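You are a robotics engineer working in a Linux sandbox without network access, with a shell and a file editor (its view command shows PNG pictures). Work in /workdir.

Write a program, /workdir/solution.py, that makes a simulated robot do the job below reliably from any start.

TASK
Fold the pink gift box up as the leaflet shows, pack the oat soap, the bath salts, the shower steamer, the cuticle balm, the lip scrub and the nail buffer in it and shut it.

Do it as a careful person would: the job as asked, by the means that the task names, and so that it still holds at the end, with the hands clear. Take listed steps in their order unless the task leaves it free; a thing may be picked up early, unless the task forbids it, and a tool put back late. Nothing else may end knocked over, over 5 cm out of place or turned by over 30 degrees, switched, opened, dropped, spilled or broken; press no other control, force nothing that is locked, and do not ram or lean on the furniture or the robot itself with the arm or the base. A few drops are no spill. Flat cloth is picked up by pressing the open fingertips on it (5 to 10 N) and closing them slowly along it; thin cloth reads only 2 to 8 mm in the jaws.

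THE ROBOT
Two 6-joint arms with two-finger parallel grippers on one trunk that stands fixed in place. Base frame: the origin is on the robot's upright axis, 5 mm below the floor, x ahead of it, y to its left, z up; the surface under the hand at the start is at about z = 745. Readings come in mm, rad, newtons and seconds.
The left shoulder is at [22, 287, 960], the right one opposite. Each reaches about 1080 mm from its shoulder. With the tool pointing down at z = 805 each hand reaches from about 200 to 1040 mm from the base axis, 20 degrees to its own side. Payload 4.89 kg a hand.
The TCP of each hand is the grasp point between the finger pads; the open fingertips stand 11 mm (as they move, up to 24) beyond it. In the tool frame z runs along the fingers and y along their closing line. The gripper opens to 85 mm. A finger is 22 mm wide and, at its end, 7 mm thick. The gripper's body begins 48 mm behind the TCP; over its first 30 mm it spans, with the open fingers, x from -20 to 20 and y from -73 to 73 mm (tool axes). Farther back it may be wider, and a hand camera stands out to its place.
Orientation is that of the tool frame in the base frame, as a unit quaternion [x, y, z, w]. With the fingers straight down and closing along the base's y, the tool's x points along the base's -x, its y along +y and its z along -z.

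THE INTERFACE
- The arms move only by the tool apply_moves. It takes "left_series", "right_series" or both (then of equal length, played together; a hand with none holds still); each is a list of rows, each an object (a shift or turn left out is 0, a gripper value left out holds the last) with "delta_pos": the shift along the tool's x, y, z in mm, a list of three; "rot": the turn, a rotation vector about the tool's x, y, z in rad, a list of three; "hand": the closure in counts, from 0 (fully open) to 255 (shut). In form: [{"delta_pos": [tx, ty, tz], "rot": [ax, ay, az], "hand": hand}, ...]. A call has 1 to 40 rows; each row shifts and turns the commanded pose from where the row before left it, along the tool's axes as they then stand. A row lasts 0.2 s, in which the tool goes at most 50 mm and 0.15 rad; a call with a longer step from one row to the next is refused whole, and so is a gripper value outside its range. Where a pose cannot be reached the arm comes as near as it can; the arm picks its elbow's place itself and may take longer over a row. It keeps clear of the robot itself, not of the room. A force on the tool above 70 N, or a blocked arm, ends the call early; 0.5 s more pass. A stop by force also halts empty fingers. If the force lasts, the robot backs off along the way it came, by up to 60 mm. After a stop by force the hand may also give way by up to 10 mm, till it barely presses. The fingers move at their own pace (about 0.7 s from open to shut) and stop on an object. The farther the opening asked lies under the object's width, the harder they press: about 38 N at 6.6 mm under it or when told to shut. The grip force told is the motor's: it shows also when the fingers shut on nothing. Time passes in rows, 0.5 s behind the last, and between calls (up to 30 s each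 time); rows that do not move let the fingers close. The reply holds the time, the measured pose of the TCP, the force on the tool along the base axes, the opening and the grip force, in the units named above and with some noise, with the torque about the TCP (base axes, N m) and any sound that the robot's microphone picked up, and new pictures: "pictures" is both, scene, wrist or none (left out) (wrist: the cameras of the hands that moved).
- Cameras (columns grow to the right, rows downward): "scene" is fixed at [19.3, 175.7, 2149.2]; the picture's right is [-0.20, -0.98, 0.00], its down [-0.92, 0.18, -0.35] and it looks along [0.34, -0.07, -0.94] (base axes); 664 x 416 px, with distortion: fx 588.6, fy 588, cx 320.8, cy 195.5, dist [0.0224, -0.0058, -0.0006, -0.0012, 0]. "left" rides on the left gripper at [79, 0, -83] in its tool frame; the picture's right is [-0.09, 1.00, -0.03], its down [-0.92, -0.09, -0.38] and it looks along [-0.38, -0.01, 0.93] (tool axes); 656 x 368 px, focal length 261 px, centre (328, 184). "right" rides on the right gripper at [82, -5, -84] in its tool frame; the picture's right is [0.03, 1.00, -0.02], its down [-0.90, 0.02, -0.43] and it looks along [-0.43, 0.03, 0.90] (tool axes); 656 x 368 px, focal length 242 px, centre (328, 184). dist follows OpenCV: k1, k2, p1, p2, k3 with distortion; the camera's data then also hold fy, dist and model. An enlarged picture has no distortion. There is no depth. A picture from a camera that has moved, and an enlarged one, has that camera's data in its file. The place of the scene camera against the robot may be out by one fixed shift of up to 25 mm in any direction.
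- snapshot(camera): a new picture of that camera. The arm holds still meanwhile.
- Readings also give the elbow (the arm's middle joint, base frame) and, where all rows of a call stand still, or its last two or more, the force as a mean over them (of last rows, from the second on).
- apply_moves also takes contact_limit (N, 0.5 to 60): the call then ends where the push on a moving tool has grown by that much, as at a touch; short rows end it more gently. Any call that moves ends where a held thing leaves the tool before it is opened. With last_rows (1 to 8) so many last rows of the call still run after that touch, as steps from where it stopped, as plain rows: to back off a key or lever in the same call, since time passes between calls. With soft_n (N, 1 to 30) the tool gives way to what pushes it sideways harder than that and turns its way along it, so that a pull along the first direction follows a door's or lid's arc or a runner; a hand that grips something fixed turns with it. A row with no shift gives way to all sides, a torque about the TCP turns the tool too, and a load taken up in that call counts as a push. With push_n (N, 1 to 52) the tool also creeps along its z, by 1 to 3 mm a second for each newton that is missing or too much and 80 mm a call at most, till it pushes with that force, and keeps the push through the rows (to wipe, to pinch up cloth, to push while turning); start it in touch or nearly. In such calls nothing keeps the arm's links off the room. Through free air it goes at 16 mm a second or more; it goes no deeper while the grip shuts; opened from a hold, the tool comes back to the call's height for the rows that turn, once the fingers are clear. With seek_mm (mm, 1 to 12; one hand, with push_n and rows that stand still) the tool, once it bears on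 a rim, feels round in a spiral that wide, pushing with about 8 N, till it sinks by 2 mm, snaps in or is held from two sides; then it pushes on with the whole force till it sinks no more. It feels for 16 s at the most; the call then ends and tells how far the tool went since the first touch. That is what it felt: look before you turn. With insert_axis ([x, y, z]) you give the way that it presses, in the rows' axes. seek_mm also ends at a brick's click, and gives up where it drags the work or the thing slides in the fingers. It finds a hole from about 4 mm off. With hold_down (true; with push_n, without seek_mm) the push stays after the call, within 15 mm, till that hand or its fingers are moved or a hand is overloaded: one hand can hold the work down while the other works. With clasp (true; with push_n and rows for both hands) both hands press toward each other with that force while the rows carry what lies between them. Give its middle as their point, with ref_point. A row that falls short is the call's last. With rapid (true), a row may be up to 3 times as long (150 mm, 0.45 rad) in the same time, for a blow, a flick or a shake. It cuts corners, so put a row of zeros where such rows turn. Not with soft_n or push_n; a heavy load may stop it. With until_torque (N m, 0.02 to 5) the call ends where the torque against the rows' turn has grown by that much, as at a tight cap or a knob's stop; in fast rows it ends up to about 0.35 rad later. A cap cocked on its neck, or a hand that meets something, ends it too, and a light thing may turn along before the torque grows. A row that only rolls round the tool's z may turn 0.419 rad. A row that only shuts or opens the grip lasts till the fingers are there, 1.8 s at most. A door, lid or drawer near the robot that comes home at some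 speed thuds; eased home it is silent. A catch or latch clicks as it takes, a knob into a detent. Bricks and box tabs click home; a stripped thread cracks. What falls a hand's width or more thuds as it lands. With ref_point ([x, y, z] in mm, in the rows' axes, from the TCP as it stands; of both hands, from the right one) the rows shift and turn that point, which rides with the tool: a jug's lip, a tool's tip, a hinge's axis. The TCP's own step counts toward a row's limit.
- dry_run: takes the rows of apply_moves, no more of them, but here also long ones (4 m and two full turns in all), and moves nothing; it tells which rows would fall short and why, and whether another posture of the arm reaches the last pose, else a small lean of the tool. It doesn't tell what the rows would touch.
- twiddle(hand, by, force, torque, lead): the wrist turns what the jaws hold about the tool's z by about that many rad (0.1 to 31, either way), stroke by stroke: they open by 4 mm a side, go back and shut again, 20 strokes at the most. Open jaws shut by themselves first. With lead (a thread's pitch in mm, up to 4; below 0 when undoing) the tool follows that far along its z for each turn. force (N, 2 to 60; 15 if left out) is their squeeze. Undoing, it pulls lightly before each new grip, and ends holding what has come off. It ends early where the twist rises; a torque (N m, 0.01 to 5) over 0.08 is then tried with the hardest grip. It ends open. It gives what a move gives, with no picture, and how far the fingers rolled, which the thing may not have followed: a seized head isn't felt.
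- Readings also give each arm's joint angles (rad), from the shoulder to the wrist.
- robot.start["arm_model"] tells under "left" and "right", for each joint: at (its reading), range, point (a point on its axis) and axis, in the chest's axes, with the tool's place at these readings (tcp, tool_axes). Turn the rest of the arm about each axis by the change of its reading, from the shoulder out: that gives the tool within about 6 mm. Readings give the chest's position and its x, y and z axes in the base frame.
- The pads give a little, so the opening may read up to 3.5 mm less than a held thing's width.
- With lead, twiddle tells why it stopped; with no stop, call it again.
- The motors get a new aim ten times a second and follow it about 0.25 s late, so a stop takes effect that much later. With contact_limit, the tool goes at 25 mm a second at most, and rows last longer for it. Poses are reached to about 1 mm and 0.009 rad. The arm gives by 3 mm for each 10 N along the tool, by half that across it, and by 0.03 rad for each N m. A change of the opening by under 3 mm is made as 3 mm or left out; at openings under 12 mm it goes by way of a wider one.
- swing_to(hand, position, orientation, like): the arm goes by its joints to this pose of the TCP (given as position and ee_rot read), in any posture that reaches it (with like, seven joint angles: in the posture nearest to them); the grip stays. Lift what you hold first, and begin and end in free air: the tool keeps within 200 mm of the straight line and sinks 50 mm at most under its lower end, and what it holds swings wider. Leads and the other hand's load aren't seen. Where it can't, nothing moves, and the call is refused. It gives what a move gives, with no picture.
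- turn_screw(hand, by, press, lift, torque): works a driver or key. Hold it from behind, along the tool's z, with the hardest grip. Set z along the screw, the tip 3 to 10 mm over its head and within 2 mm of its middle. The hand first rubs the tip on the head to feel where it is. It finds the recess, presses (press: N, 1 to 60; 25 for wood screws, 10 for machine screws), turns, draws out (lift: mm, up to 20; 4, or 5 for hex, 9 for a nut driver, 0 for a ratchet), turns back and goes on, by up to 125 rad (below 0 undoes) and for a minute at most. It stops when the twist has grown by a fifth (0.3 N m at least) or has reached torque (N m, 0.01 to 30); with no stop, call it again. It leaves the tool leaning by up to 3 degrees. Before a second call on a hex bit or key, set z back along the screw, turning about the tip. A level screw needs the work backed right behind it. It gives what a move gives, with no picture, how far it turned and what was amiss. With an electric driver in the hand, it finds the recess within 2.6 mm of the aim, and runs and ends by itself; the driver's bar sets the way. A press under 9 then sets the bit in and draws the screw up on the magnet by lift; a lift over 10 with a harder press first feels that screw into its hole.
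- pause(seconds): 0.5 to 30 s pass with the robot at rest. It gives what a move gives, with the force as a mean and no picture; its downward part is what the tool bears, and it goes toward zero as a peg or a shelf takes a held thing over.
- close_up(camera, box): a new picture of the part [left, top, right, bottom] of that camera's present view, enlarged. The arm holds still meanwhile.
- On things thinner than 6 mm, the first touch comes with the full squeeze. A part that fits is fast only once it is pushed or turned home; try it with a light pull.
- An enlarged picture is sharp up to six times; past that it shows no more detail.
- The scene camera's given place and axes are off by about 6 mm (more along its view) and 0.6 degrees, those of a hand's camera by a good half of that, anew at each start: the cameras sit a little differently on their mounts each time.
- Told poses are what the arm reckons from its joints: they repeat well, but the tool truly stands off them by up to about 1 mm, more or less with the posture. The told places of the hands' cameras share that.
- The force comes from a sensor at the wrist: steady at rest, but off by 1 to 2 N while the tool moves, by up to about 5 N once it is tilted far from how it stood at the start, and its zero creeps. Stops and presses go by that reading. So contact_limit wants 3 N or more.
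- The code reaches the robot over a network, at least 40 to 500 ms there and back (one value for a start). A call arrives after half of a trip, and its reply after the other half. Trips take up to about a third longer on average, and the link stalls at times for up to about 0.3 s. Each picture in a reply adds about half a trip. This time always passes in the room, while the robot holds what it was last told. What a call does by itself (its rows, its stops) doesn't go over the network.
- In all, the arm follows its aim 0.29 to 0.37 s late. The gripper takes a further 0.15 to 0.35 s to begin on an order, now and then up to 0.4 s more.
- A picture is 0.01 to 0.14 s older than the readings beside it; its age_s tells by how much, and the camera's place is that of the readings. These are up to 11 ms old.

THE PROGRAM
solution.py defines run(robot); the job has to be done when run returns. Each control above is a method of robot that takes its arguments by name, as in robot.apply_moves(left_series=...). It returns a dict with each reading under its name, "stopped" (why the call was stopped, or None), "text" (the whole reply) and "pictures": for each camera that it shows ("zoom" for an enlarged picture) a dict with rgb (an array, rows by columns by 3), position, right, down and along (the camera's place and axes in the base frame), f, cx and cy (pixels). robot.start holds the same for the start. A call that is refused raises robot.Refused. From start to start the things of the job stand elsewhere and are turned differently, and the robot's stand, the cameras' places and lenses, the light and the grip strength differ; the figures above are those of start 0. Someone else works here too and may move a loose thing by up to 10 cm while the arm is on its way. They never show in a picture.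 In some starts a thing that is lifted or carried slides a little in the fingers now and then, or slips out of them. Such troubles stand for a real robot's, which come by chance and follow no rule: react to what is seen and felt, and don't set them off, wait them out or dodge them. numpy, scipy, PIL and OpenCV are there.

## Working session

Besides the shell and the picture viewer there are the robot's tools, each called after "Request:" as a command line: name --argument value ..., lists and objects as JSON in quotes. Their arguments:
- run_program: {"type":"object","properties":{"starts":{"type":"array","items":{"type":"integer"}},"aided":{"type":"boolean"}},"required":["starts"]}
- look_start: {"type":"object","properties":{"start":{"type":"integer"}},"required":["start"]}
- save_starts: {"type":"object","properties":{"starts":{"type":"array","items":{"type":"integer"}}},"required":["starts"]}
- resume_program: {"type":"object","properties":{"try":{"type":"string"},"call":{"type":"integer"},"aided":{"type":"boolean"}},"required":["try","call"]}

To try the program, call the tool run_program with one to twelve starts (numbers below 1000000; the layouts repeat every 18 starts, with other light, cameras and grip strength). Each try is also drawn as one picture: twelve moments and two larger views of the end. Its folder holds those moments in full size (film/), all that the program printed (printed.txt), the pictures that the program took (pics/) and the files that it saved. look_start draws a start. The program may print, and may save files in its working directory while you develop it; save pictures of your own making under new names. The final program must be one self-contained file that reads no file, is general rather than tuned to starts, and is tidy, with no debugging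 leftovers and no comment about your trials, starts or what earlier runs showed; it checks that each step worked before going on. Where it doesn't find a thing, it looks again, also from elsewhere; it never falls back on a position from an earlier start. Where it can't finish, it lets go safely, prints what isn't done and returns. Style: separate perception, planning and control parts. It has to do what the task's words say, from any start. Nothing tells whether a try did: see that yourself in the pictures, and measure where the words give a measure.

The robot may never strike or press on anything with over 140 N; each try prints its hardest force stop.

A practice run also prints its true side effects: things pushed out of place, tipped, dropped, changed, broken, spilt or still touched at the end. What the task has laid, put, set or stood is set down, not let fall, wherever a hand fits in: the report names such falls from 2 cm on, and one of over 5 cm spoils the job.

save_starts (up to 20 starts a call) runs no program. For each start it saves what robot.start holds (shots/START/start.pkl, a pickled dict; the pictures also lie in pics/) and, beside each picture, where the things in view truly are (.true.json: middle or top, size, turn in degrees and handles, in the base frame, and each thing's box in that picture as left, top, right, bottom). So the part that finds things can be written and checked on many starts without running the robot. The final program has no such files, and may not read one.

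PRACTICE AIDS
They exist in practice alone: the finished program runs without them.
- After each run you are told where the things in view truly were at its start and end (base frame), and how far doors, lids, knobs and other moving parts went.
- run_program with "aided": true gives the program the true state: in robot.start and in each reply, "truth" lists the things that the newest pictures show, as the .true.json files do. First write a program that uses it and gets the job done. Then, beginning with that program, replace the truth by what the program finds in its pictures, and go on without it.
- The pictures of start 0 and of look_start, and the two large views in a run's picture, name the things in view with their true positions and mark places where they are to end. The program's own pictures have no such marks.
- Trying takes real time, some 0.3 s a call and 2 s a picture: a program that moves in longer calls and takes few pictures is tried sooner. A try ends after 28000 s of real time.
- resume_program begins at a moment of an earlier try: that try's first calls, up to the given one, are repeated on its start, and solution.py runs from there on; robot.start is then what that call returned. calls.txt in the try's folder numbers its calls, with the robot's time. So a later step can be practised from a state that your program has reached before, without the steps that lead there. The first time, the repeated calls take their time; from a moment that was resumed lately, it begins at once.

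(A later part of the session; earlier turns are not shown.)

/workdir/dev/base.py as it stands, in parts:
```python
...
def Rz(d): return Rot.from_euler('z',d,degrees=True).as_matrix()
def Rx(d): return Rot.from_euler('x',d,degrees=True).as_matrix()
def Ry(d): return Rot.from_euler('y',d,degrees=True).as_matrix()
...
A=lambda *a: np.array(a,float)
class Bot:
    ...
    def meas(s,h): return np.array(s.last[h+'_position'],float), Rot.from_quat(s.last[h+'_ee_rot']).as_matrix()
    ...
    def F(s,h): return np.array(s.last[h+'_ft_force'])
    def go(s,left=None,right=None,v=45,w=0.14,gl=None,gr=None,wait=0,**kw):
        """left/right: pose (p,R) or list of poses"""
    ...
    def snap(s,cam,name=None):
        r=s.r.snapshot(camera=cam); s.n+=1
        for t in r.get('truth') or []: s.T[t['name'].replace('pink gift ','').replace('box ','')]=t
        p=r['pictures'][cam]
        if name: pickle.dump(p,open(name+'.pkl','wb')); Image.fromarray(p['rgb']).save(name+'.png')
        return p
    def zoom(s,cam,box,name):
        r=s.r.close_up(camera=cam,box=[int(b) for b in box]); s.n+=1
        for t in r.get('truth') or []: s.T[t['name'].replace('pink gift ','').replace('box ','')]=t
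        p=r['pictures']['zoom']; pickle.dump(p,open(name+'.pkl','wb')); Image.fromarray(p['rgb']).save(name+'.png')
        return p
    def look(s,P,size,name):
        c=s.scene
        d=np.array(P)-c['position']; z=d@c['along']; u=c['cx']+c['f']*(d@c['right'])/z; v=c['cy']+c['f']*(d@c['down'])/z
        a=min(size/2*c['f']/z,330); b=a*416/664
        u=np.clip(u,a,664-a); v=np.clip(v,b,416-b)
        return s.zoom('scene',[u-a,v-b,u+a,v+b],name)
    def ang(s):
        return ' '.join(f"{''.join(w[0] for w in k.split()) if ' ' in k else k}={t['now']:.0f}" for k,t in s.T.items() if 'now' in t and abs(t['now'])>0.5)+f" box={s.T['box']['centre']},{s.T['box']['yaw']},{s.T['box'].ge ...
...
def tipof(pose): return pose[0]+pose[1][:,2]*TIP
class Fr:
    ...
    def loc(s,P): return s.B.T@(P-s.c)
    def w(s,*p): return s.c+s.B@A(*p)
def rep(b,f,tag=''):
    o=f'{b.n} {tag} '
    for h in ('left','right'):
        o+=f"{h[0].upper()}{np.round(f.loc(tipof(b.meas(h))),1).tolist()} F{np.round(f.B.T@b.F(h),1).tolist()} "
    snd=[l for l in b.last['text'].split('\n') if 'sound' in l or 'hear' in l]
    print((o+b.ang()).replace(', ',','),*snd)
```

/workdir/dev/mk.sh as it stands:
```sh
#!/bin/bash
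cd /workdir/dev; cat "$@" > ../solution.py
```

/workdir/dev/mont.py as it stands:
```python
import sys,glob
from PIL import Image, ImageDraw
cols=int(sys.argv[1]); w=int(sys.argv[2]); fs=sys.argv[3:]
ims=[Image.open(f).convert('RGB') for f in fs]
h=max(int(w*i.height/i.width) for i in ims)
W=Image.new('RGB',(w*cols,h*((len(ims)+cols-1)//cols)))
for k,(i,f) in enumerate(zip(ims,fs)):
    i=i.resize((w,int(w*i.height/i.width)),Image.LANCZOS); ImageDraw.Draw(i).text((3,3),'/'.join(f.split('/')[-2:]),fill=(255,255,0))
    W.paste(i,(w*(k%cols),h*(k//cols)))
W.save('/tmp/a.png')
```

```bash
cd /workdir; cat >> dev/base.py <<'E'
def rp(b,f,h,tag=''):
    snd=[l for l in b.last['text'].split('\n') if 'sound' in l or 'hear' in l]
    print(f"{b.n} {tag} {np.round(f.loc(tipof(b.meas(h))),1).tolist()} F{np.round(f.B.T@b.F(h),1).tolist()} {b.ang().split(' box')[0]}".replace(', ',','),*snd)
E
cat > dev/e2.py <<'E'
def run(robot):
    b=Bot(robot); b.scene=robot.start['pictures']['scene']
    c=A(*b.T['box']['centre']); c[2]-=1; f=Fr(c,b.T['box']['yaw'])
    RL=Rx(-25); RR=Rx(0)@Rz(90)
    b.go(left=[f((20,60,120),RL),f((20,60,15),RL)],right=[f((-160,-40,120),RR),f((-160,-40,10),RR)],gl=255,gr=255,pictures='scene')
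    b.go(left=f((20,60,-3),RL),right=f((-160,-40,-1),RR),v=3,wait=2); rep(b,f)
    for x in np.arange(-157,-150,.5):
        b.go(right=f((x,-40,-1),RR),wait=2); rp(b,f,'right',f'x{x}')
        if (f.B.T@b.F('right'))[0]<-8: break
    r=-x-7-95.7; z0=0
    for a in (1,3,6,10,20,30,45):
        b.go(right=f((-95.7-7-r*np.cos(np.radians(a)),-40,z0+r*np.sin(np.radians(min(a,25)))),RR),v=3,wait=2); rp(b,f,'right',f'a{a}')
    if b.T['left side']['now']<5: return
    for x in (-125,-115,-108):
        b.go(right=f((x,-40,25),RR),v=5,wait=2); rp(b,f,'right',f'x{x}')
    b.look(f.w(-50,0,20),400,'b')
    b.go(right=f((-170,-40,25),RR),v=10,wait=2); rp(b,f,'right','off')
    b.go(right=f((-170,-40,25),RR),wait=20); rp(b,f,'right','off')
    for x in (-95,-80,-70):
        b.go(right=[f((-115,-40,25),RR),f((x,-40,35),RR)],v=10,wait=2); rp(b,f,'right',f'x{x}')
        b.go(right=[f((-170,-40,35),RR),f((-170,-40,25),RR)],v=10,wait=2); rp(b,f,'right','off')
    b.go(right=f((-170,-40,35),RR),wait=39); rep(b,f,'off')
    b.look(f.w(-50,0,20),400,'c')
E
dev/mk.sh base.py e2.py
```

```text
(no output)
```

Request:
run_program --starts '[3]' --aided true

```text
start 3: the program ran to its end; ended at 39 s after 23 calls; force stops 0; side effects: gift box is still touched; picture: runs/005_start3/film.png
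truly, at the start (base frame, mm): pink gift box middle [603.0, 241.0, 743.0], turned 18.0 degrees; oat soap middle [463.0, -218.0, 759.0], turned 126.0 degrees; pink gift box inside top [602.0, 242.0, 744.0], turned 18.0 degrees; bath salts middle [535.0, -243.0, 761.0], turned 15.0 degrees; shower steamer middle [510.0, -69.0, 759.0], turned -5.0 degrees; cuticle balm middle [500.0, -130.0, 757.0], turned -11.0 degrees; lip scrub middle [578.0, -150.0, 760.0], turned 147.0 degrees; nail buffer middle [575.0, -78.0, 758.0], turned 133.0 degrees; pink gift box left side middle [487.0, 203.0, 743.0], turned to 0.0 degrees (shut 90.0, open 0.0); pink gift box front wall middle [638.0, 130.0, 743.0], turned to -0.0 degrees (shut 90.0, open 0.0); pink gift box left front ear middle [523.0, 92.0, 743.0], turned to -0.0 degrees (shut 90.0, open 0.0); pink gift box wall top middle [647.0, 104.0, 743.0], turned to -0.0 degrees (shut 90.0, open 0.0); pink gift box inner wall middle [656.0, 77.0, 743.0], turned to -0.0 degrees (shut 90.0, open 0.0); pink gift box back wall middle [567.0, 351.0, 743.0], turned to -0.0 degrees (shut 90.0, open 0.0); pink gift box left back ear middle [452.0, 313.0, 743.0], turned to 0.0 degrees (shut 90.0, open 0.0); pink gift box right side middle [719.0, 278.0, 743.0], turned to 0.0 degrees (shut 90.0, open 0.0)
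truly, at the end (base frame, mm): pink gift box middle [603.0, 241.0, 743.0], turned 18.0 degrees; oat soap middle [463.0, -218.0, 759.0], turned 126.0 degrees; pink gift box inside top [603.0, 242.0, 744.0], turned 18.0 degrees; bath salts middle [535.0, -243.0, 761.0], turned 15.0 degrees; shower steamer middle [510.0, -69.0, 759.0], turned -5.0 degrees; cuticle balm middle [500.0, -130.0, 757.0], turned -11.0 degrees; lip scrub middle [578.0, -150.0, 760.0], turned 147.0 degrees; nail buffer middle [575.0, -78.0, 758.0], turned 133.0 degrees; pink gift box back wall middle [568.0, 351.0, 743.0], turned to 0.0 degrees (shut 90.0, open 0.0); pink gift box left side middle [487.0, 203.0, 743.0], turned to 0.0 degrees (shut 90.0, open 0.0); pink gift box left front ear middle [523.0, 93.0, 743.0], turned to 0.0 degrees (shut 90.0, open 0.0); pink gift box right back ear middle [684.0, 388.0, 743.0], turned to 0.0 degrees (shut 90.0, open 0.0); pink gift box right side middle [720.0, 278.0, 743.0], turned to 0.0 degrees (shut 90.0, open 0.0); pink gift box left back ear middle [452.0, 313.0, 743.0], turned to 0.0 degrees (shut 90.0, open 0.0); pink gift box lid middle [534.0, 458.0, 743.0], turned to -0.0 degrees (shut 90.0, open 0.0); pink gift box front wall middle [639.0, 131.0, 743.0], turned to -0.0 degrees (shut 90.0, open 0.0)
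truly, parts that move: pink gift box left side turns from 90 (shut) to 0 (open) degrees: 0 at the start, 0 to 0 on the way, 0 at the end; pink gift box front wall turns from 90 (shut) to 0 (open) degrees: -0 at the start, -0 to -0 on the way, -0 at the end; pink gift box left front ear turns from 90 (shut) to 0 (open) degrees: -0 at the start, -0 to -0 on the way, 0 at the end; pink gift box wall top turns from 90 (shut) to 0 (open) degrees: -0 at the start, -0 to -0 on the way, -0 at the end; pink gift box inner wall turns from 90 (shut) to 0 (open) degrees: -0 at the start, -0 to -0 on the way, -0 at the end; pink gift box back wall turns from 90 (shut) to 0 (open) degrees: -0 at the start, -0 to -0 on the way, 0 at the end; pink gift box left back ear turns from 90 (shut) to 0 (open) degrees: 0 at the start, 0 to 0 on the way, 0 at the end; pink gift box right side turns from 90 (shut) to 0 (open) degrees: 0 at the start, 0 to 0 on the way, 0 at the end
2  L[20.0,60.2,2.6] F[-3.9,-0.2,14.2] R[-160.0,-39.8,0.0] F[-0.4,-0.5,0.1]  box=[603.0,241.0,743.0],18.0,0
3 x-157.0 [-157.3,-39.5,0.1] F[-0.9,1.2,1.7] 
4 x-156.5 [-156.7,-39.8,0.2] F[-2.3,0.4,2.0] 
5 x-156.0 [-156.6,-39.8,0.2] F[-2.0,0.3,2.0] 
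6 x-155.5 [-155.5,-39.9,0.3] F[-1.9,0.2,2.0] 
7 x-155.0 [-155.5,-39.9,0.3] F[-2.0,0.3,1.9] 
8 x-154.5 [-154.5,-39.7,0.3] F[-2.0,-0.2,1.6] 
9 x-154.0 [-154.5,-39.7,0.3] F[-1.8,-0.1,1.8] 
10 x-153.5 [-153.8,-39.6,-0.1] F[-2.3,-0.2,1.8] 
11 x-153.0 [-152.9,-39.8,0.3] F[-2.0,-0.5,1.9] 
12 x-152.5 [-152.9,-39.8,0.3] F[-1.7,-0.5,1.9] 
13 x-152.0 [-152.5,-39.7,0.6] F[-2.8,-0.5,3.3] 
14 x-151.5 [-152.4,-39.8,0.6] F[-2.6,-0.5,3.5] 
15 x-151.0 [-151.8,-39.9,1.1] F[-3.3,-0.9,4.7] 
16 x-150.5 [-151.3,-39.8,1.3] F[-3.5,-0.8,4.8] 
17 a1 [-150.4,-40.0,2.0] F[-1.0,-0.5,0.2] 
18 a3 [-150.6,-40.0,3.3] F[-0.1,-0.2,-1.9] 
19 a6 [-150.0,-39.2,5.3] F[0.6,0.0,-2.0] 
20 a10 [-150.0,-39.7,8.4] F[0.1,0.4,-1.5] 
21 a20 [-147.3,-39.8,17.3] F[0.2,-0.1,-1.0] 
22 a30 [-143.8,-40.2,20.3] F[-0.8,-0.3,-0.9] 
23 a45 [-136.5,-39.7,20.6] F[-0.2,-0.6,-1.9]
```

```bash
cd /workdir; cat > dev/e2.py <<'E'
def run(robot):
    b=Bot(robot); b.scene=robot.start['pictures']['scene']
    c=A(*b.T['box']['centre']); c[2]-=1; f=Fr(c,b.T['box']['yaw'])
    RL=Rx(-25); RR=Rx(0)@Rz(90)
    b.go(left=[f((40,70,120),RL),f((40,70,15),RL)],right=[f((-160,-40,120),RR),f((-160,-40,60),RR)],gl=255,gr=255,pictures='scene')
    b.go(left=f((40,70,-4),RL),v=3,wait=2); rep(b,f)
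    def pr(tag,off):
        p,R=b.meas('right')
        print(tag,np.round(f.loc(p+R@A(*off))[[0,2]],1),np.round((f.B.T@b.F('right'))[[0,2]],1),b.ang().split(' box')[0])
    for name,R,off,g in (('side',Rz(0),(-11,0,24),255),('inner',Ry(-5)@Rz(90),(0,42.5,11),0)):
        print(name)
        b.go(right=[f((-153,-40,50),R,off),f((-153,-40,10),R,off)],gr=g)
        b.go(right=f((-153,-40,-1),R,off),v=3,wait=2); pr('down',off)
        for x in np.arange(-150,-142,1.):
            b.go(right=f((x,-40,-1),R,off),wait=2); pr(f'x{x}',off)
            if (f.B.T@b.F('right'))[0]<-7: break
        r=-x-95.7; z0=0
        for a in (1,3,6,10,20):
            b.go(right=f((-95.7-r*np.cos(np.radians(a)),-40,z0+r*np.sin(np.radians(min(a,25)))),R,off),v=3,wait=2); pr(f'a{a}',off)
        b.go(right=f((-160,-40,20),R,off),wait=2); pr('off',off)
E
dev/mk.sh base.py e2.py
```

```text
(no output)
```

Request:
run_program --starts '[3]' --aided true

```text
start 3: the program ran to its end; ended at 57 s after 32 calls; force stops 0; side effects: gift box is still touched; picture: runs/006_start3/film.png
truly, at the start (base frame, mm): pink gift box middle [603.0, 241.0, 743.0], turned 18.0 degrees; oat soap middle [463.0, -218.0, 759.0], turned 126.0 degrees; pink gift box inside top [602.0, 242.0, 744.0], turned 18.0 degrees; bath salts middle [535.0, -243.0, 761.0], turned 15.0 degrees; shower steamer middle [510.0, -69.0, 759.0], turned -5.0 degrees; cuticle balm middle [500.0, -130.0, 757.0], turned -11.0 degrees; lip scrub middle [578.0, -150.0, 760.0], turned 147.0 degrees; nail buffer middle [575.0, -78.0, 758.0], turned 133.0 degrees; pink gift box left side middle [487.0, 203.0, 743.0], turned to 0.0 degrees (shut 90.0, open 0.0); pink gift box front wall middle [638.0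, 130.0, 743.0], turned to -0.0 degrees (shut 90.0, open 0.0); pink gift box left front ear middle [523.0, 92.0, 743.0], turned to -0.0 degrees (shut 90.0, open 0.0); pink gift box wall top middle [647.0, 104.0, 743.0], turned to -0.0 degrees (shut 90.0, open 0.0); pink gift box inner wall middle [656.0, 77.0, 743.0], turned to -0.0 degrees (shut 90.0, open 0.0); pink gift box back wall middle [567.0, 351.0, 743.0], turned to -0.0 degrees (shut 90.0, open 0.0); pink gift box left back ear middle [452.0, 313.0, 743.0], turned to 0.0 degrees (shut 90.0, open 0.0); pink gift box right side middle [719.0, 278.0, 743.0], turned to 0.0 degrees (shut 90.0, open 0.0)
truly, at the end (base frame, mm): pink gift box middle [606.0, 241.0, 743.0], turned 18.0 degrees; oat soap middle [463.0, -218.0, 759.0], turned 126.0 degrees; pink gift box inside top [605.0, 242.0, 744.0], turned 18.0 degrees; bath salts middle [535.0, -243.0, 761.0], turned 15.0 degrees; shower steamer middle [510.0, -69.0, 759.0], turned -5.0 degrees; cuticle balm middle [500.0, -130.0, 757.0], turned -11.0 degrees; lip scrub middle [578.0, -150.0, 760.0], turned 147.0 degrees; nail buffer middle [575.0, -78.0, 758.0], turned 133.0 degrees; pink gift box left side middle [490.0, 203.0, 744.0], turned to 1.9 degrees (shut 90.0, open 0.0); pink gift box back wall middle [569.0, 351.0, 743.0], turned to 0.0 degrees (shut 90.0, open 0.0); pink gift box left front ear middle [527.0, 92.0, 744.0], turned to -0.0 degrees (shut 90.0, open 0.0); pink gift box right back ear middle [685.0, 389.0, 743.0], turned to 0.0 degrees (shut 90.0, open 0.0); pink gift box right side middle [722.0, 280.0, 743.0], turned to 0.0 degrees (shut 90.0, open 0.0); pink gift box front wall middle [642.0, 131.0, 743.0], turned to -0.0 degrees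 (shut 90.0, open 0.0); pink gift box lid middle [534.0, 457.0, 743.0], turned to -0.0 degrees (shut 90.0, open 0.0); pink gift box left back ear middle [454.0, 312.0, 744.0], turned to 0.0 degrees (shut 90.0, open 0.0)
truly, parts that move: pink gift box left side turns from 90 (shut) to 0 (open) degrees: 0 at the start, 0 to 17.2 on the way, 1.9 at the end; pink gift box front wall turns from 90 (shut) to 0 (open) degrees: -0 at the start, -0 to -0 on the way, -0 at the end; pink gift box left front ear turns from 90 (shut) to 0 (open) degrees: -0 at the start, -0 to -0 on the way, -0 at the end; pink gift box wall top turns from 90 (shut) to 0 (open) degrees: -0 at the start, -0 to -0 on the way, -0 at the end; pink gift box inner wall turns from 90 (shut) to 0 (open) degrees: -0 at the start, -0 to -0 on the way, -0 at the end; pink gift box back wall turns from 90 (shut) to 0 (open) degrees: -0 at the start, -0 to -0 on the way, 0 at the end; pink gift box left back ear turns from 90 (shut) to 0 (open) degrees: 0 at the start, 0 to 0 on the way, 0 at the end; pink gift box right side turns from 90 (shut) to 0 (open) degrees: 0 at the start, 0 to 0 on the way, 0 at the end
2  L[39.4,70.0,2.5] F[-3.5,-0.1,16.9] R[-160.5,-39.6,60.8] F[0.0,-0.6,-0.6]  box=[603.0,241.0,743.0],18.0,0
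side
down [-152.     0.2] [-0.1  1.3] 
x-150.0 [-1.508e+02  1.000e-01] [-2.3  1.5] 
x-149.0 [-1.493e+02  1.000e-01] [-1.8  1.3] 
x-148.0 [-148.4    0. ] [-2.2  1.2] 
x-147.0 [-147.5    0.2] [-2.7  1.4] 
x-146.0 [-147.4    0.2] [-4.2  1.6] 
x-145.0 [-147.1    0.2] [-8.   2.3] 
a1 [-146.     0.2] [-6.3 -1.6] 
a3 [-145.9    1.5] [-5.6 -1.9] ls=2
a6 [-145.4    4.2] [-5.  -2.2] ls=4
a10 [-144.1    8.8] [-0.1 -1.4] ls=1
a20 [-141.9   17.6] [ 0.6 -2. ] ls=1
off [-159.2   20.7] [ 0.4 -1. ] ls=1
inner
down [-152.5    0.3] [-0.2  0.8] ls=1
x-150.0 [-150.5    0.4] [-2.1  2.1] ls=1
x-149.0 [-149.2    0.4] [-2.9  3. ] ls=1
x-148.0 [-148.1    0.4] [-1.8  1.6] ls=1
x-147.0 [-147.5    0.2] [-2.2  1.3] ls=1
x-146.0 [-146.2    0.2] [-1.9  1.7] ls=1
x-145.0 [-145.5    0.3] [-1.9  2. ] ls=1
x-144.0 [-145.3    0.3] [-3.9  2.2] ls=1
x-143.0 [-144.9    0.3] [-7.6  2.8] ls=1
a1 [-144.7    0.4] [-6.2 -0.4] ls=1
a3 [-144.2    2.3] [-6.3 -1.2] ls=3
a6 [-144.     4.4] [-5.5 -1.8] ls=5
a10 [-143.3    7.5] [-5.3 -2.5] ls=9
a20 [-141.2   15.4] [-4.3 -2. ] ls=17
off [-160.1   20.7] [ 0.5 -1.1] ls=2
```

```bash
cd /workdir; cat >> dev/base.py <<'E'
np.set_printoptions(suppress=True,precision=1,linewidth=200)
sind=lambda a: np.sin(np.radians(a)); cosd=lambda a: np.cos(np.radians(a))
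E
cat > dev/e2.py <<'E'
def run(robot):
    b=Bot(robot); b.scene=robot.start['pictures']['scene']
    c=A(*b.T['box']['centre']); c[2]-=1; f=Fr(c,b.T['box']['yaw'])
    RL=Rx(-30)@Ry(15); RR=Rx(0)@Rz(90)
    b.go(left=[f((40,70,120),RL),f((40,70,15),RL)],right=[f((-160,-40,120),RR),f((-160,-40,60),RR)],gl=255,gr=0,pictures='scene')
    b.go(left=f((40,70,-7),RL),v=3,wait=2); rep(b,f)
    def pr(tag,off):
        p,R=b.meas('right')
        print(b.n,tag,np.round(f.loc(p+R@A(*off))[[0,2]],1),np.round((f.B.T@b.F('right'))[[0,2]],1),b.ang())
    R,off=Ry(-5)@Rz(90),(0,42.5,11)
    b.go(right=[f((-153,-40,50),R,off),f((-153,-40,10),R,off)])
    b.go(right=f((-153,-40,-1),R,off),v=3,wait=2)
    for x in np.arange(-147,-142,1.):
        b.go(right=f((x,-40,-1),R,off),wait=2); pr(f'x{x}',off)
        if (f.B.T@b.F('right'))[0]<-7: break
    r=-x-95.7
    def arc(a,r,t=-5): return f((-95.7-r*cosd(a),-40,r*sind(a)),Ry(t)@Rz(90),off)
    for a in (10,20,30,40,50,60):
        b.go(right=[arc(a-5,r),arc(a,r)],v=3,wait=2); pr(f'a{a}',off)
    b.go(right=arc(62,40),v=3,wait=4); pr('62',off)
    a0=62
    for a in (40,30,60,90,90,70,50,35,70,90,120,100,80,60,40,90,120,140,140,120,100,80,60,40):
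        aa=np.linspace(a0,a,5)[1:]; a0=a
        b.go(right=[arc(q,40) for q in aa],v=8,wait=5); pr(f'a{a}',off)
    b.look(f.w(-50,0,20),400,'c')
E
dev/mk.sh base.py e2.py
```

```text
(no output)
```

Request:
run_program --starts '[3]' --aided true

```text
start 3: the program ran to its end; ended at 98 s after 41 calls; force stops 0; side effects: gift box is still touched; picture: runs/007_start3/film.png
truly, at the start (base frame, mm): pink gift box middle [603.0, 241.0, 743.0], turned 18.0 degrees; oat soap middle [463.0, -218.0, 759.0], turned 126.0 degrees; pink gift box inside top [602.0, 242.0, 744.0], turned 18.0 degrees; bath salts middle [535.0, -243.0, 761.0], turned 15.0 degrees; shower steamer middle [510.0, -69.0, 759.0], turned -5.0 degrees; cuticle balm middle [500.0, -130.0, 757.0], turned -11.0 degrees; lip scrub middle [578.0, -150.0, 760.0], turned 147.0 degrees; nail buffer middle [575.0, -78.0, 758.0], turned 133.0 degrees; pink gift box left side middle [487.0, 203.0, 743.0], turned to 0.0 degrees (shut 90.0, open 0.0); pink gift box front wall middle [638.0, 130.0, 743.0], turned to -0.0 degrees (shut 90.0, open 0.0); pink gift box left front ear middle [523.0, 92.0, 743.0], turned to -0.0 degrees (shut 90.0, open 0.0); pink gift box wall top middle [647.0, 104.0, 743.0], turned to -0.0 degrees (shut 90.0, open 0.0); pink gift box inner wall middle [656.0, 77.0, 743.0], turned to -0.0 degrees (shut 90.0, open 0.0); pink gift box back wall middle [567.0, 351.0, 743.0], turned to -0.0 degrees (shut 90.0, open 0.0); pink gift box left back ear middle [452.0, 313.0, 743.0], turned to 0.0 degrees (shut 90.0, open 0.0); pink gift box right side middle [719.0, 278.0, 743.0], turned to 0.0 degrees (shut 90.0, open 0.0)
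truly, at the end (base frame, mm): pink gift box middle [604.0, 241.0, 743.0], turned 18.0 degrees; oat soap middle [463.0, -218.0, 759.0], turned 126.0 degrees; pink gift box inside top [604.0, 242.0, 744.0], turned 18.0 degrees; bath salts middle [535.0, -243.0, 761.0], turned 15.0 degrees; shower steamer middle [510.0, -69.0, 759.0], turned -5.0 degrees; cuticle balm middle [500.0, -130.0, 757.0], turned -11.0 degrees; lip scrub middle [578.0, -150.0, 760.0], turned 147.0 degrees; nail buffer middle [575.0, -78.0, 758.0], turned 133.0 degrees; pink gift box back wall middle [569.0, 351.0, 743.0], turned to 0.0 degrees (shut 90.0, open 0.0); pink gift box left side middle [488.0, 204.0, 743.0], turned to 0.0 degrees (shut 90.0, open 0.0); pink gift box right back ear middle [685.0, 388.0, 743.0], turned to 0.0 degrees (shut 90.0, open 0.0); pink gift box left front ear middle [524.0, 93.0, 743.0], turned to 0.0 degrees (shut 90.0, open 0.0); pink gift box right side middle [720.0, 279.0, 743.0], turned to 0.0 degrees (shut 90.0, open 0.0); pink gift box front wall middle [639.0, 131.0, 743.0], turned to -0.0 degrees (shut 90.0, open 0.0); pink gift box wall top middle [648.0, 104.0, 743.0], turned to -0.0 degrees (shut 90.0, open 0.0); pink gift box lid middle [534.0, 458.0, 743.0], turned to -0.0 degrees (shut 90.0, open 0.0)
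truly, parts that move: pink gift box left side turns from 90 (shut) to 0 (open) degrees: 0 at the start, 0 to 0 on the way, 0 at the end; pink gift box front wall turns from 90 (shut) to 0 (open) degrees: -0 at the start, -0 to -0 on the way, -0 at the end; pink gift box left front ear turns from 90 (shut) to 0 (open) degrees: -0 at the start, -0 to -0 on the way, 0 at the end; pink gift box wall top turns from 90 (shut) to 0 (open) degrees: -0 at the start, -0 to -0 on the way, -0 at the end; pink gift box inner wall turns from 90 (shut) to 0 (open) degrees: -0 at the start, -0 to -0 on the way, -0 at the end; pink gift box back wall turns from 90 (shut) to 0 (open) degrees: -0 at the start, -0 to -0 on the way, 0 at the end; pink gift box left back ear turns from 90 (shut) to 0 (open) degrees: 0 at the start, 0 to 0 on the way, 0 at the end; pink gift box right side turns from 90 (shut) to 0 (open) degrees: 0 at the start, 0 to 0 on the way, 0 at the end
41.0,743.0],18.0,0
5 x-147.0 [-147.6    0.2] [-3.1  4.2]  box=[603.0, 241.0, 743.0],18.0,0
6 x-146.0 [-146.9    0.4] [-4.4  4.3]  box=[603.0, 241.0, 743.0],18.0,0
7 x-145.0 [-145.9    0.3] [-5.7  4.4]  box=[603.0, 241.0, 743.0],18.0,0
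8 x-144.0 [-145.7    1.1] [-7.   5.8]  box=[603.0, 241.0, 743.0],18.0,0
9 x-143.0 [-145.1    1.5] [-6.6  5.7]  box=[603.0, 241.0, 743.0],18.0,0
10 a10 [-141.8    7.7] [-0.5 -2. ]  box=[604.0, 241.0, 743.0],18.0,0
11 a20 [-139.8   16.3] [-0.2 -1.5]  box=[604.0, 241.0, 743.0],18.0,0
12 a30 [-135.7   23.2] [-0.6 -1. ]  box=[604.0, 241.0, 743.0],18.0,0
13 a40 [-131.2   29.8] [-0.3 -1.3]  box=[604.0, 241.0, 743.0],18.0,0
14 a50 [-126.1   35.9] [-0.1 -1.1]  box=[604.0, 241.0, 743.0],18.0,0
15 a60 [-119.2   40.7] [-0.8 -1. ]  box=[604.0, 241.0, 743.0],18.0,0
16 62 [-114.1   34.9] [-0.2 -0.7]  box=[604.0, 241.0, 743.0],18.0,0
17 a40 [-126.    25.3] [ 0.3 -0.2]  box=[604.0, 241.0, 743.0],18.0,0
18 a30 [-129.6   19.9] [ 0.4 -0.7]  box=[604.0, 241.0, 743.0],18.0,0
19 a60 [-115.6   34.2] [-0.2 -1.6]  box=[604.0, 241.0, 743.0],18.0,0
20 a90 [-95.5  39.7] [-0.3 -1.3]  box=[604.0, 241.0, 743.0],18.0,0
21 a90 [-95.6  39.8] [-0.1 -1.4]  box=[604.0, 241.0, 743.0],18.0,0
22 a70 [-108.8   37. ] [ 0.5 -1.3]  box=[604.0, 241.0, 743.0],18.0,0
23 a50 [-120.8   30.1] [-0.4 -0.8]  box=[604.0, 241.0, 743.0],18.0,0
24 a35 [-127.8   23. ] [ 0.2 -0.6]  box=[604.0, 241.0, 743.0],18.0,0
25 a70 [-108.7   37.2] [-0.4 -1.1]  box=[604.0, 241.0, 743.0],18.0,0
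26 a90 [-95.  40.] [-0.2 -1.1]  box=[604.0, 241.0, 743.0],18.0,0
27 a120 [-75.4  34.6] [-0.5 -1. ]  box=[604.0, 241.0, 743.0],18.0,0
28 a100 [-88.1  39.3] [ 0.4 -1. ]  box=[604.0, 241.0, 743.0],18.0,0
29 a80 [-101.7   39.6] [ 0.4 -1.2]  box=[604.0, 241.0, 743.0],18.0,0
30 a60 [-115.2   34.6] [ 0.2 -1.2]  box=[604.0, 241.0, 743.0],18.0,0
31 a40 [-125.9   25.4] [-0.6 -0.9]  box=[604.0, 241.0, 743.0],18.0,0
32 a90 [-94.8  39.5] [-0.2 -1.6]  box=[604.0, 241.0, 743.0],18.0,0
33 a120 [-75.3  34.6] [-0.7 -1.2]  box=[604.0, 241.0, 743.0],18.0,0
34 a140 [-64.   25.5] [ 0.1 -0.3]  box=[604.0, 241.0, 743.0],18.0,0
35 a140 [-64.   25.5] [-0.1 -0.4]  box=[604.0, 241.0, 743.0],18.0,0
36 a120 [-74.8  33.9] [ 0.2 -1.4]  box=[604.0, 241.0, 743.0],18.0,0
37 a100 [-87.6  38.9] [ 0.3 -2. ]  box=[604.0, 241.0, 743.0],18.0,0
38 a80 [-102.    38.7] [ 0.3 -1.4]  box=[604.0, 241.0, 743.0],18.0,0
39 a60 [-114.7   34.3] [ 0.4 -0.9]  box=[604.0, 241.0, 743.0],18.0,0
40 a40 [-125.4   25.7] [ 0.3 -1.1]  box=[604.0, 241.0, 743.0],18.0,0
```

```bash
cd /workdir; cat > dev/e2.py <<'E'
def run(robot):
    b=Bot(robot); b.scene=b.snap('scene')
    f=Fr((603,241,742),18)
    def pr(tag,off):
        p,R=b.meas('right')
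        print(b.n,tag,np.round(f.loc(p+R@A(*off))[[0,2]],1),np.round((f.B.T@b.F('right'))[[0,2]],1),b.ang().split(' box')[0])
    R,off=Ry(-5)@Rz(90),(0,42.5,11)
    r=143-95.7
    def arc(a,r,t=-5,x0=-95.7): return f((x0-r*cosd(a),-40,r*sind(a)),Ry(t)@Rz(90),off)
    b.cmd['right']=arc(20,r)
    b.snap('right','w0'); b.zoom('right',[380,190,490,252],'w1')
    for a in (30,40,50,60):
        b.go(right=[arc(a-5,r),arc(a,r)],v=3,wait=2); pr(f'a{a}',off)
    a0=62
    for a in (60,40,20,60,90,90,70,50,30,70,90,120,100,80,60,40,90,120,140,140,120,100,80,60,40):
        aa=np.linspace(a0,a,5)[1:]; a0=a
        b.go(right=[arc(q,42,x0=-94) for q in aa],v=8,wait=5); pr(f'a{a}',off)
    b.look(f.w(-50,0,20),400,'c')
E
dev/mk.sh base.py e2.py
```

```text
(no output)
```

Request:
resume_program --try "006_start3" --call 31 --aided true

```text
start 3: the program ran to its end; ended at 133 s after 33 calls; force stops 0; side effects: gift box is still touched; picture: runs/008_start3/film.png
truly, at the start (base frame, mm): pink gift box middle [603.0, 241.0, 743.0], turned 18.0 degrees; oat soap middle [463.0, -218.0, 759.0], turned 126.0 degrees; pink gift box inside top [602.0, 242.0, 744.0], turned 18.0 degrees; bath salts middle [535.0, -243.0, 761.0], turned 15.0 degrees; shower steamer middle [510.0, -69.0, 759.0], turned -5.0 degrees; cuticle balm middle [500.0, -130.0, 757.0], turned -11.0 degrees; lip scrub middle [578.0, -150.0, 760.0], turned 147.0 degrees; nail buffer middle [575.0, -78.0, 758.0], turned 133.0 degrees; pink gift box left side middle [487.0, 203.0, 743.0], turned to 0.0 degrees (shut 90.0, open 0.0); pink gift box front wall middle [638.0, 130.0, 743.0], turned to -0.0 degrees (shut 90.0, open 0.0); pink gift box left front ear middle [523.0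, 92.0, 743.0], turned to -0.0 degrees (shut 90.0, open 0.0); pink gift box wall top middle [647.0, 104.0, 743.0], turned to -0.0 degrees (shut 90.0, open 0.0); pink gift box inner wall middle [656.0, 77.0, 743.0], turned to -0.0 degrees (shut 90.0, open 0.0); pink gift box back wall middle [567.0, 351.0, 743.0], turned to -0.0 degrees (shut 90.0, open 0.0); pink gift box left back ear middle [452.0, 313.0, 743.0], turned to 0.0 degrees (shut 90.0, open 0.0); pink gift box right side middle [719.0, 278.0, 743.0], turned to 0.0 degrees (shut 90.0, open 0.0)
truly, at the end (base frame, mm): pink gift box middle [606.0, 241.0, 743.0], turned 19.0 degrees; oat soap middle [463.0, -218.0, 759.0], turned 126.0 degrees; pink gift box inside top [605.0, 242.0, 744.0], turned 19.0 degrees; bath salts middle [535.0, -243.0, 761.0], turned 15.0 degrees; shower steamer middle [510.0, -69.0, 759.0], turned -5.0 degrees; cuticle balm middle [500.0, -130.0, 757.0], turned -11.0 degrees; lip scrub middle [578.0, -150.0, 760.0], turned 147.0 degrees; nail buffer middle [575.0, -78.0, 758.0], turned 133.0 degrees; pink gift box back wall middle [569.0, 350.0, 743.0], turned to 0.0 degrees (shut 90.0, open 0.0); pink gift box left side middle [490.0, 202.0, 746.0], turned to 6.1 degrees (shut 90.0, open 0.0); pink gift box right back ear middle [684.0, 389.0, 743.0], turned to 0.0 degrees (shut 90.0, open 0.0); pink gift box left front ear middle [528.0, 91.0, 746.0], turned to -0.0 degrees (shut 90.0, open 0.0); pink gift box right side middle [721.0, 280.0, 743.0], turned to 0.0 degrees (shut 90.0, open 0.0); pink gift box front wall middle [643.0, 131.0, 743.0], turned to -0.0 degrees (shut 90.0, open 0.0); pink gift box wall top middle [652.0, 104.0, 743.0], turned to -0.0 degrees (shut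 90.0, open 0.0); pink gift box lid middle [533.0, 456.0, 743.0], turned to -0.0 degrees (shut 90.0, open 0.0)
truly, parts that move: pink gift box left side turns from 90 (shut) to 0 (open) degrees: 0 at the start, 0 to 17.2 on the way, 6.1 at the end; pink gift box front wall turns from 90 (shut) to 0 (open) degrees: -0 at the start, -0 to -0 on the way, -0 at the end; pink gift box left front ear turns from 90 (shut) to 0 (open) degrees: -0 at the start, -0 to -0 on the way, -0 at the end; pink gift box wall top turns from 90 (shut) to 0 (open) degrees: -0 at the start, -0 to -0 on the way, -0 at the end; pink gift box inner wall turns from 90 (shut) to 0 (open) degrees: -0 at the start, -0 to -0 on the way, 0 at the end; pink gift box back wall turns from 90 (shut) to 0 (open) degrees: -0 at the start, -0 to -0 on the way, 0 at the end; pink gift box left back ear turns from 90 (shut) to 0 (open) degrees: 0 at the start, 0 to 0 on the way, 0 at the end; pink gift box right side turns from 90 (shut) to 0 (open) degrees: 0 at the start, 0 to 0 on the way, 0 at the end
4 a30 [-136.   24.] [-0.3 -1.6] ls=6
5 a40 [-131.7   30.9] [-0.9 -1.6] ls=6
6 a50 [-126.4   37. ] [-0.5 -1.2] ls=6
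7 a60 [-118.7   41.5] [-0.3 -1.5] ls=6
8 a60 [-114.4   37.4] [-0.4 -1. ] ls=6
9 a40 [-125.7   27.6] [ 0.5 -1.4] ls=6
10 a20 [-132.8   15. ] [-0.3 -1.8] ls=6
11 a60 [-114.7   36.5] [-0.1 -1.4] ls=6
12 a90 [-93.5  42.7] [-0.6 -1.8] ls=6
13 a90 [-93.5  42.7] [-0.7 -1.6] ls=6
14 a70 [-108.3   40. ] [ 0.  -1.2] ls=6
15 a50 [-120.9   32.4] [ 0.4 -1.8] ls=6
16 a30 [-130.3   21.7] [ 0.1 -0.9] ls=6
17 a70 [-108.6   39.8] [-0.5 -1.5] ls=6
18 a90 [-93.8  43. ] [-0.3 -0.6] ls=6
19 a120 [-73.1  37. ] [-0.3 -0.8] ls=6
20 a100 [-86.8  42.1] [ 0.2 -1.2] ls=6
21 a80 [-101.6   42. ] [ 0.7 -1.2] ls=6
22 a60 [-114.9   37.1] [-0.5  0. ] ls=6
23 a40 [-126.4   27.3] [-0.  -0.3] ls=6
24 a90 [-94.3  42.6] [-0.5 -1.6] ls=6
25 a120 [-73.1  37.1] [-0.2 -1.5] ls=6
26 a140 [-62.   27.8] [-0.2 -1.3] ls=6
27 a140 [-62.   27.7] [-0.1 -1.1] ls=6
28 a120 [-73.2  37. ] [ 0.4 -1.6] ls=6
29 a100 [-86.6  42. ] [ 0.  -1.3] ls=6
30 a80 [-101.6   41.9] [ 0.  -0.7] ls=6
31 a60 [-114.9   37.1] [ 0.4 -0.8] ls=6
32 a40 [-126.3   27.2] [ 0.6 -1. ] ls=6
```

```bash
cd /workdir; R=runs/008_start3; python3 dev/mont.py 3 500 $R/w0.png $R/w1.png $R/c.png
```

```text
(no output)
```

View /tmp/a.png

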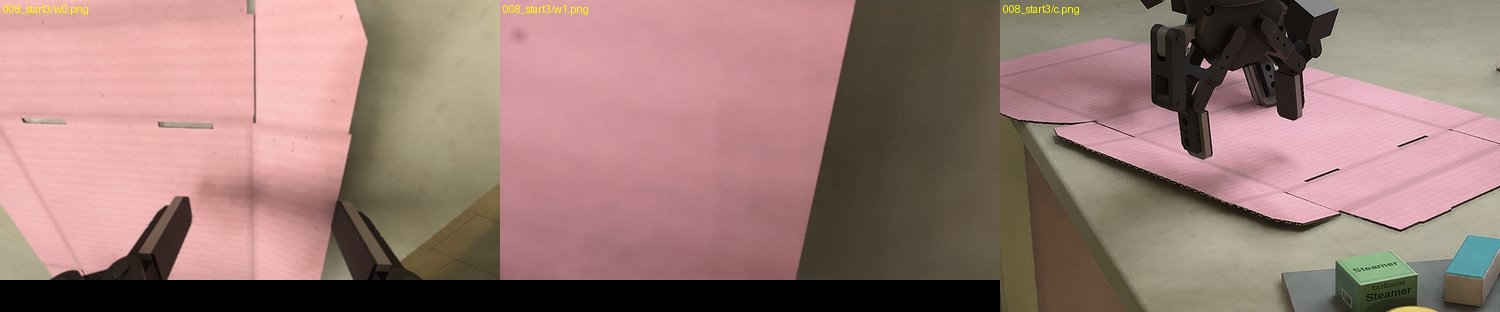

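```bash
cd /workdir; cat > dev/e2.py <<'E'
import time
def run(robot):
    b=Bot(robot); b.scene=b.snap('scene')
    f=Fr((603,241,742),18)
    def pr(tag,off):
        p,R=b.meas('right')
        print(f"{b.last['time']:.0f}",tag,np.round(f.loc(p+R@A(*off))[[0,2]],1),np.round((f.B.T@b.F('right'))[[0,2]],1),b.ang().split(' box')[0],b.T['box']['tilt'])
    R,off=Ry(-5)@Rz(90),(0,42.5,11)
    r=143-95.7
    def arc(a,r,t=-5,x0=-95.7,off=off): return f((x0-r*cosd(a),-40,r*sind(a)),Ry(t)@Rz(90),off)
    b.cmd['right']=arc(20,r)
    b.go(right=arc(20,r),wait=8)
    b.go(right=[f((-152,-40,16),R,off),f((-152,-40,.5),R,off),arc(.5,r)]+[arc(a,r,t=-5-a/2,off=(0,42.5,8)) for a in (10,20,30,40,50)]+[arc(55,42,-25),arc(60,42)],v=5); pr('up',off)
    if b.T['left side']['now']<30: return
    a0=60
    for a in (60,40,15,60,90,70,50,25,90,120,90,60,30,140,100,70,40,40,90,140,140,140,140,100,70,40):
        aa=np.linspace(a0,a,2+abs(a-a0)//20)[1:]; a0=a
        b.go(right=[arc(q,42,x0=-94) for q in aa],v=18,wait=2); pr(f'a{a}',off)
E
dev/mk.sh base.py e2.py
```

```text
(no output)
```

Request:
resume_program --try "006_start3" --call 31 --aided true

```text
start 3: the program ran to its end; ended at 109 s after 29 calls; force stops 0; side effects: gift box is still touched; picture: runs/009_start3/film.png
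truly, at the start (base frame, mm): pink gift box middle [603.0, 241.0, 743.0], turned 18.0 degrees; oat soap middle [463.0, -218.0, 759.0], turned 126.0 degrees; pink gift box inside top [602.0, 242.0, 744.0], turned 18.0 degrees; bath salts middle [535.0, -243.0, 761.0], turned 15.0 degrees; shower steamer middle [510.0, -69.0, 759.0], turned -5.0 degrees; cuticle balm middle [500.0, -130.0, 757.0], turned -11.0 degrees; lip scrub middle [578.0, -150.0, 760.0], turned 147.0 degrees; nail buffer middle [575.0, -78.0, 758.0], turned 133.0 degrees; pink gift box left side middle [487.0, 203.0, 743.0], turned to 0.0 degrees (shut 90.0, open 0.0); pink gift box front wall middle [638.0, 130.0, 743.0], turned to -0.0 degrees (shut 90.0, open 0.0); pink gift box left front ear middle [523.0, 92.0, 743.0], turned to -0.0 degrees (shut 90.0, open 0.0); pink gift box wall top middle [647.0, 104.0, 743.0], turned to -0.0 degrees (shut 90.0, open 0.0); pink gift box inner wall middle [656.0, 77.0, 743.0], turned to -0.0 degrees (shut 90.0, open 0.0); pink gift box back wall middle [567.0, 351.0, 743.0], turned to -0.0 degrees (shut 90.0, open 0.0); pink gift box left back ear middle [452.0, 313.0, 743.0], turned to 0.0 degrees (shut 90.0, open 0.0); pink gift box right side middle [719.0, 278.0, 743.0], turned to 0.0 degrees (shut 90.0, open 0.0)
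truly, at the end (base frame, mm): pink gift box middle [607.0, 241.0, 743.0], turned 19.0 degrees; oat soap middle [463.0, -218.0, 759.0], turned 126.0 degrees; pink gift box inside top [606.0, 242.0, 744.0], turned 19.0 degrees; bath salts middle [535.0, -243.0, 761.0], turned 15.0 degrees; shower steamer middle [510.0, -69.0, 759.0], turned -5.0 degrees; cuticle balm middle [500.0, -130.0, 757.0], turned -11.0 degrees; lip scrub middle [578.0, -150.0, 760.0], turned 147.0 degrees; nail buffer middle [575.0, -78.0, 758.0], turned 133.0 degrees; pink gift box left side middle [512.0, 208.0, 769.0], turned to 80.1 degrees (shut 90.0, open 0.0); pink gift box back wall middle [569.0, 350.0, 743.0], turned to 0.0 degrees (shut 90.0, open 0.0); pink gift box left front ear middle [550.0, 98.0, 768.0], turned to -0.4 degrees (shut 90.0, open 0.0); pink gift box right back ear middle [684.0, 389.0, 743.0], turned to 0.0 degrees (shut 90.0, open 0.0); pink gift box right side middle [722.0, 281.0, 743.0], turned to 0.0 degrees (shut 90.0, open 0.0); pink gift box front wall middle [645.0, 131.0, 743.0], turned to -0.0 degrees (shut 90.0, open 0.0); pink gift box left back ear middle [474.0, 316.0, 768.0], turned to -0.4 degrees (shut 90.0, open 0.0); pink gift box wall top middle [654.0, 105.0, 743.0], turned to -0.0 degrees (shut 90.0, open 0.0)
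truly, parts that move: pink gift box left side turns from 90 (shut) to 0 (open) degrees: 0 at the start, 0 to 137.3 on the way, 80.1 at the end; pink gift box front wall turns from 90 (shut) to 0 (open) degrees: -0 at the start, -0 to -0 on the way, -0 at the end; pink gift box left front ear turns from 90 (shut) to 0 (open) degrees: -0 at the start, -0.4 to -0 on the way, -0.4 at the end; pink gift box wall top turns from 90 (shut) to 0 (open) degrees: -0 at the start, -0 to -0 on the way, -0 at the end; pink gift box inner wall turns from 90 (shut) to 0 (open) degrees: -0 at the start, -0 to -0 on the way, -0 at the end; pink gift box back wall turns from 90 (shut) to 0 (open) degrees: -0 at the start, -0 to -0 on the way, 0 at the end; pink gift box left back ear turns from 90 (shut) to 0 (open) degrees: 0 at the start, -0.4 to 0 on the way, -0.4 at the end; pink gift box right side turns from 90 (shut) to 0 (open) degrees: 0 at the start, 0 to 0 on the way, 0 at the end
65 up [-116.8   37.8] [-3.1  0.3] ls=61 0
66 a60 [-115.2   38.6] [-4.7  2.4] ls=62 0
68 a40 [-126.4   28.8] [-3.6  1.4] ls=47 0
69 a15 [-136.7   13.9] [-11.    4.9] ls=27 0
71 a60 [-114.9   36.8] [-3.2  0.2] ls=63 0
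73 a90 [-94.   43.3] [-2.7  0.5] ls=88 0
74 a70 [-107.9   39.8] [-0.4 -1.7] ls=71 0
76 a50 [-120.4   33.2] [-0.7 -0.9] ls=56 0
78 a25 [-131.2   18.6] [-0.3 -1.8] ls=43 0
80 a90 [-93.8  42.5] [-2.  -1.3] ls=88 0
82 a120 [-72.1  37.7] [-1.   1.2] ls=118 0
83 a90 [-93.5  41.8] [-0.8 -2.2] ls=88 0
85 a60 [-114.3   37. ] [-0.2 -1.2] ls=64 0
86 a30 [-129.6   21.2] [ 0.4 -1.3] ls=60 0
89 a140 [-60.9  29. ] [-0.8  1.5] ls=137 0
91 a100 [-86.3  41.2] [-0.5 -1.1] ls=98 0
92 a70 [-107.8   40. ] [ 0.6 -0.7] ls=72 0
94 a40 [-125.    27.4] [ 0.5 -1.3] ls=71 0
95 a40 [-125.    27.6] [ 0.6 -1.2] ls=71 0
97 a90 [-93.4  42.5] [-1.  -0.7] ls=89 0
99 a140 [-61.5  28.5] [-1.1  2.4] ls=137 0
101 a140 [-61.6  28.4] [-1.   2.1] ls=137 0
102 a140 [-61.6  28.4] [-1.  2.] ls=137 0
104 a140 [-61.6  28.4] [-1.   2.1] ls=137 0
105 a100 [-85.9  42. ] [-0.9 -2. ] ls=98 0
107 a70 [-107.7   39.8] [ 0.6 -1.4] ls=80 0
109 a40 [-125.3   27.5] [ 0.3 -1.1] ls=80 0
```

Request:
save_starts --starts '[18,19,31,49,25,43,1013,50007]'

```text
shots/18: start.pkl, pics/000_scene.true.json, pics/000_right.true.json, pics/000_left.true.json
shots/19: start.pkl, pics/000_scene.true.json, pics/000_right.true.json, pics/000_left.true.json
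shots/31: start.pkl, pics/000_scene.true.json, pics/000_right.true.json, pics/000_left.true.json
shots/49: start.pkl, pics/000_scene.true.json, pics/000_right.true.json, pics/000_left.true.json
shots/25: start.pkl, pics/000_scene.true.json, pics/000_right.true.json, pics/000_left.true.json
shots/43: start.pkl, pics/000_scene.true.json, pics/000_right.true.json, pics/000_left.true.json
shots/1013: start.pkl, pics/000_scene.true.json, pics/000_right.true.json, pics/000_left.true.json
shots/50007: start.pkl, pics/000_scene.true.json, pics/000_right.true.json, pics/000_left.true.json
```

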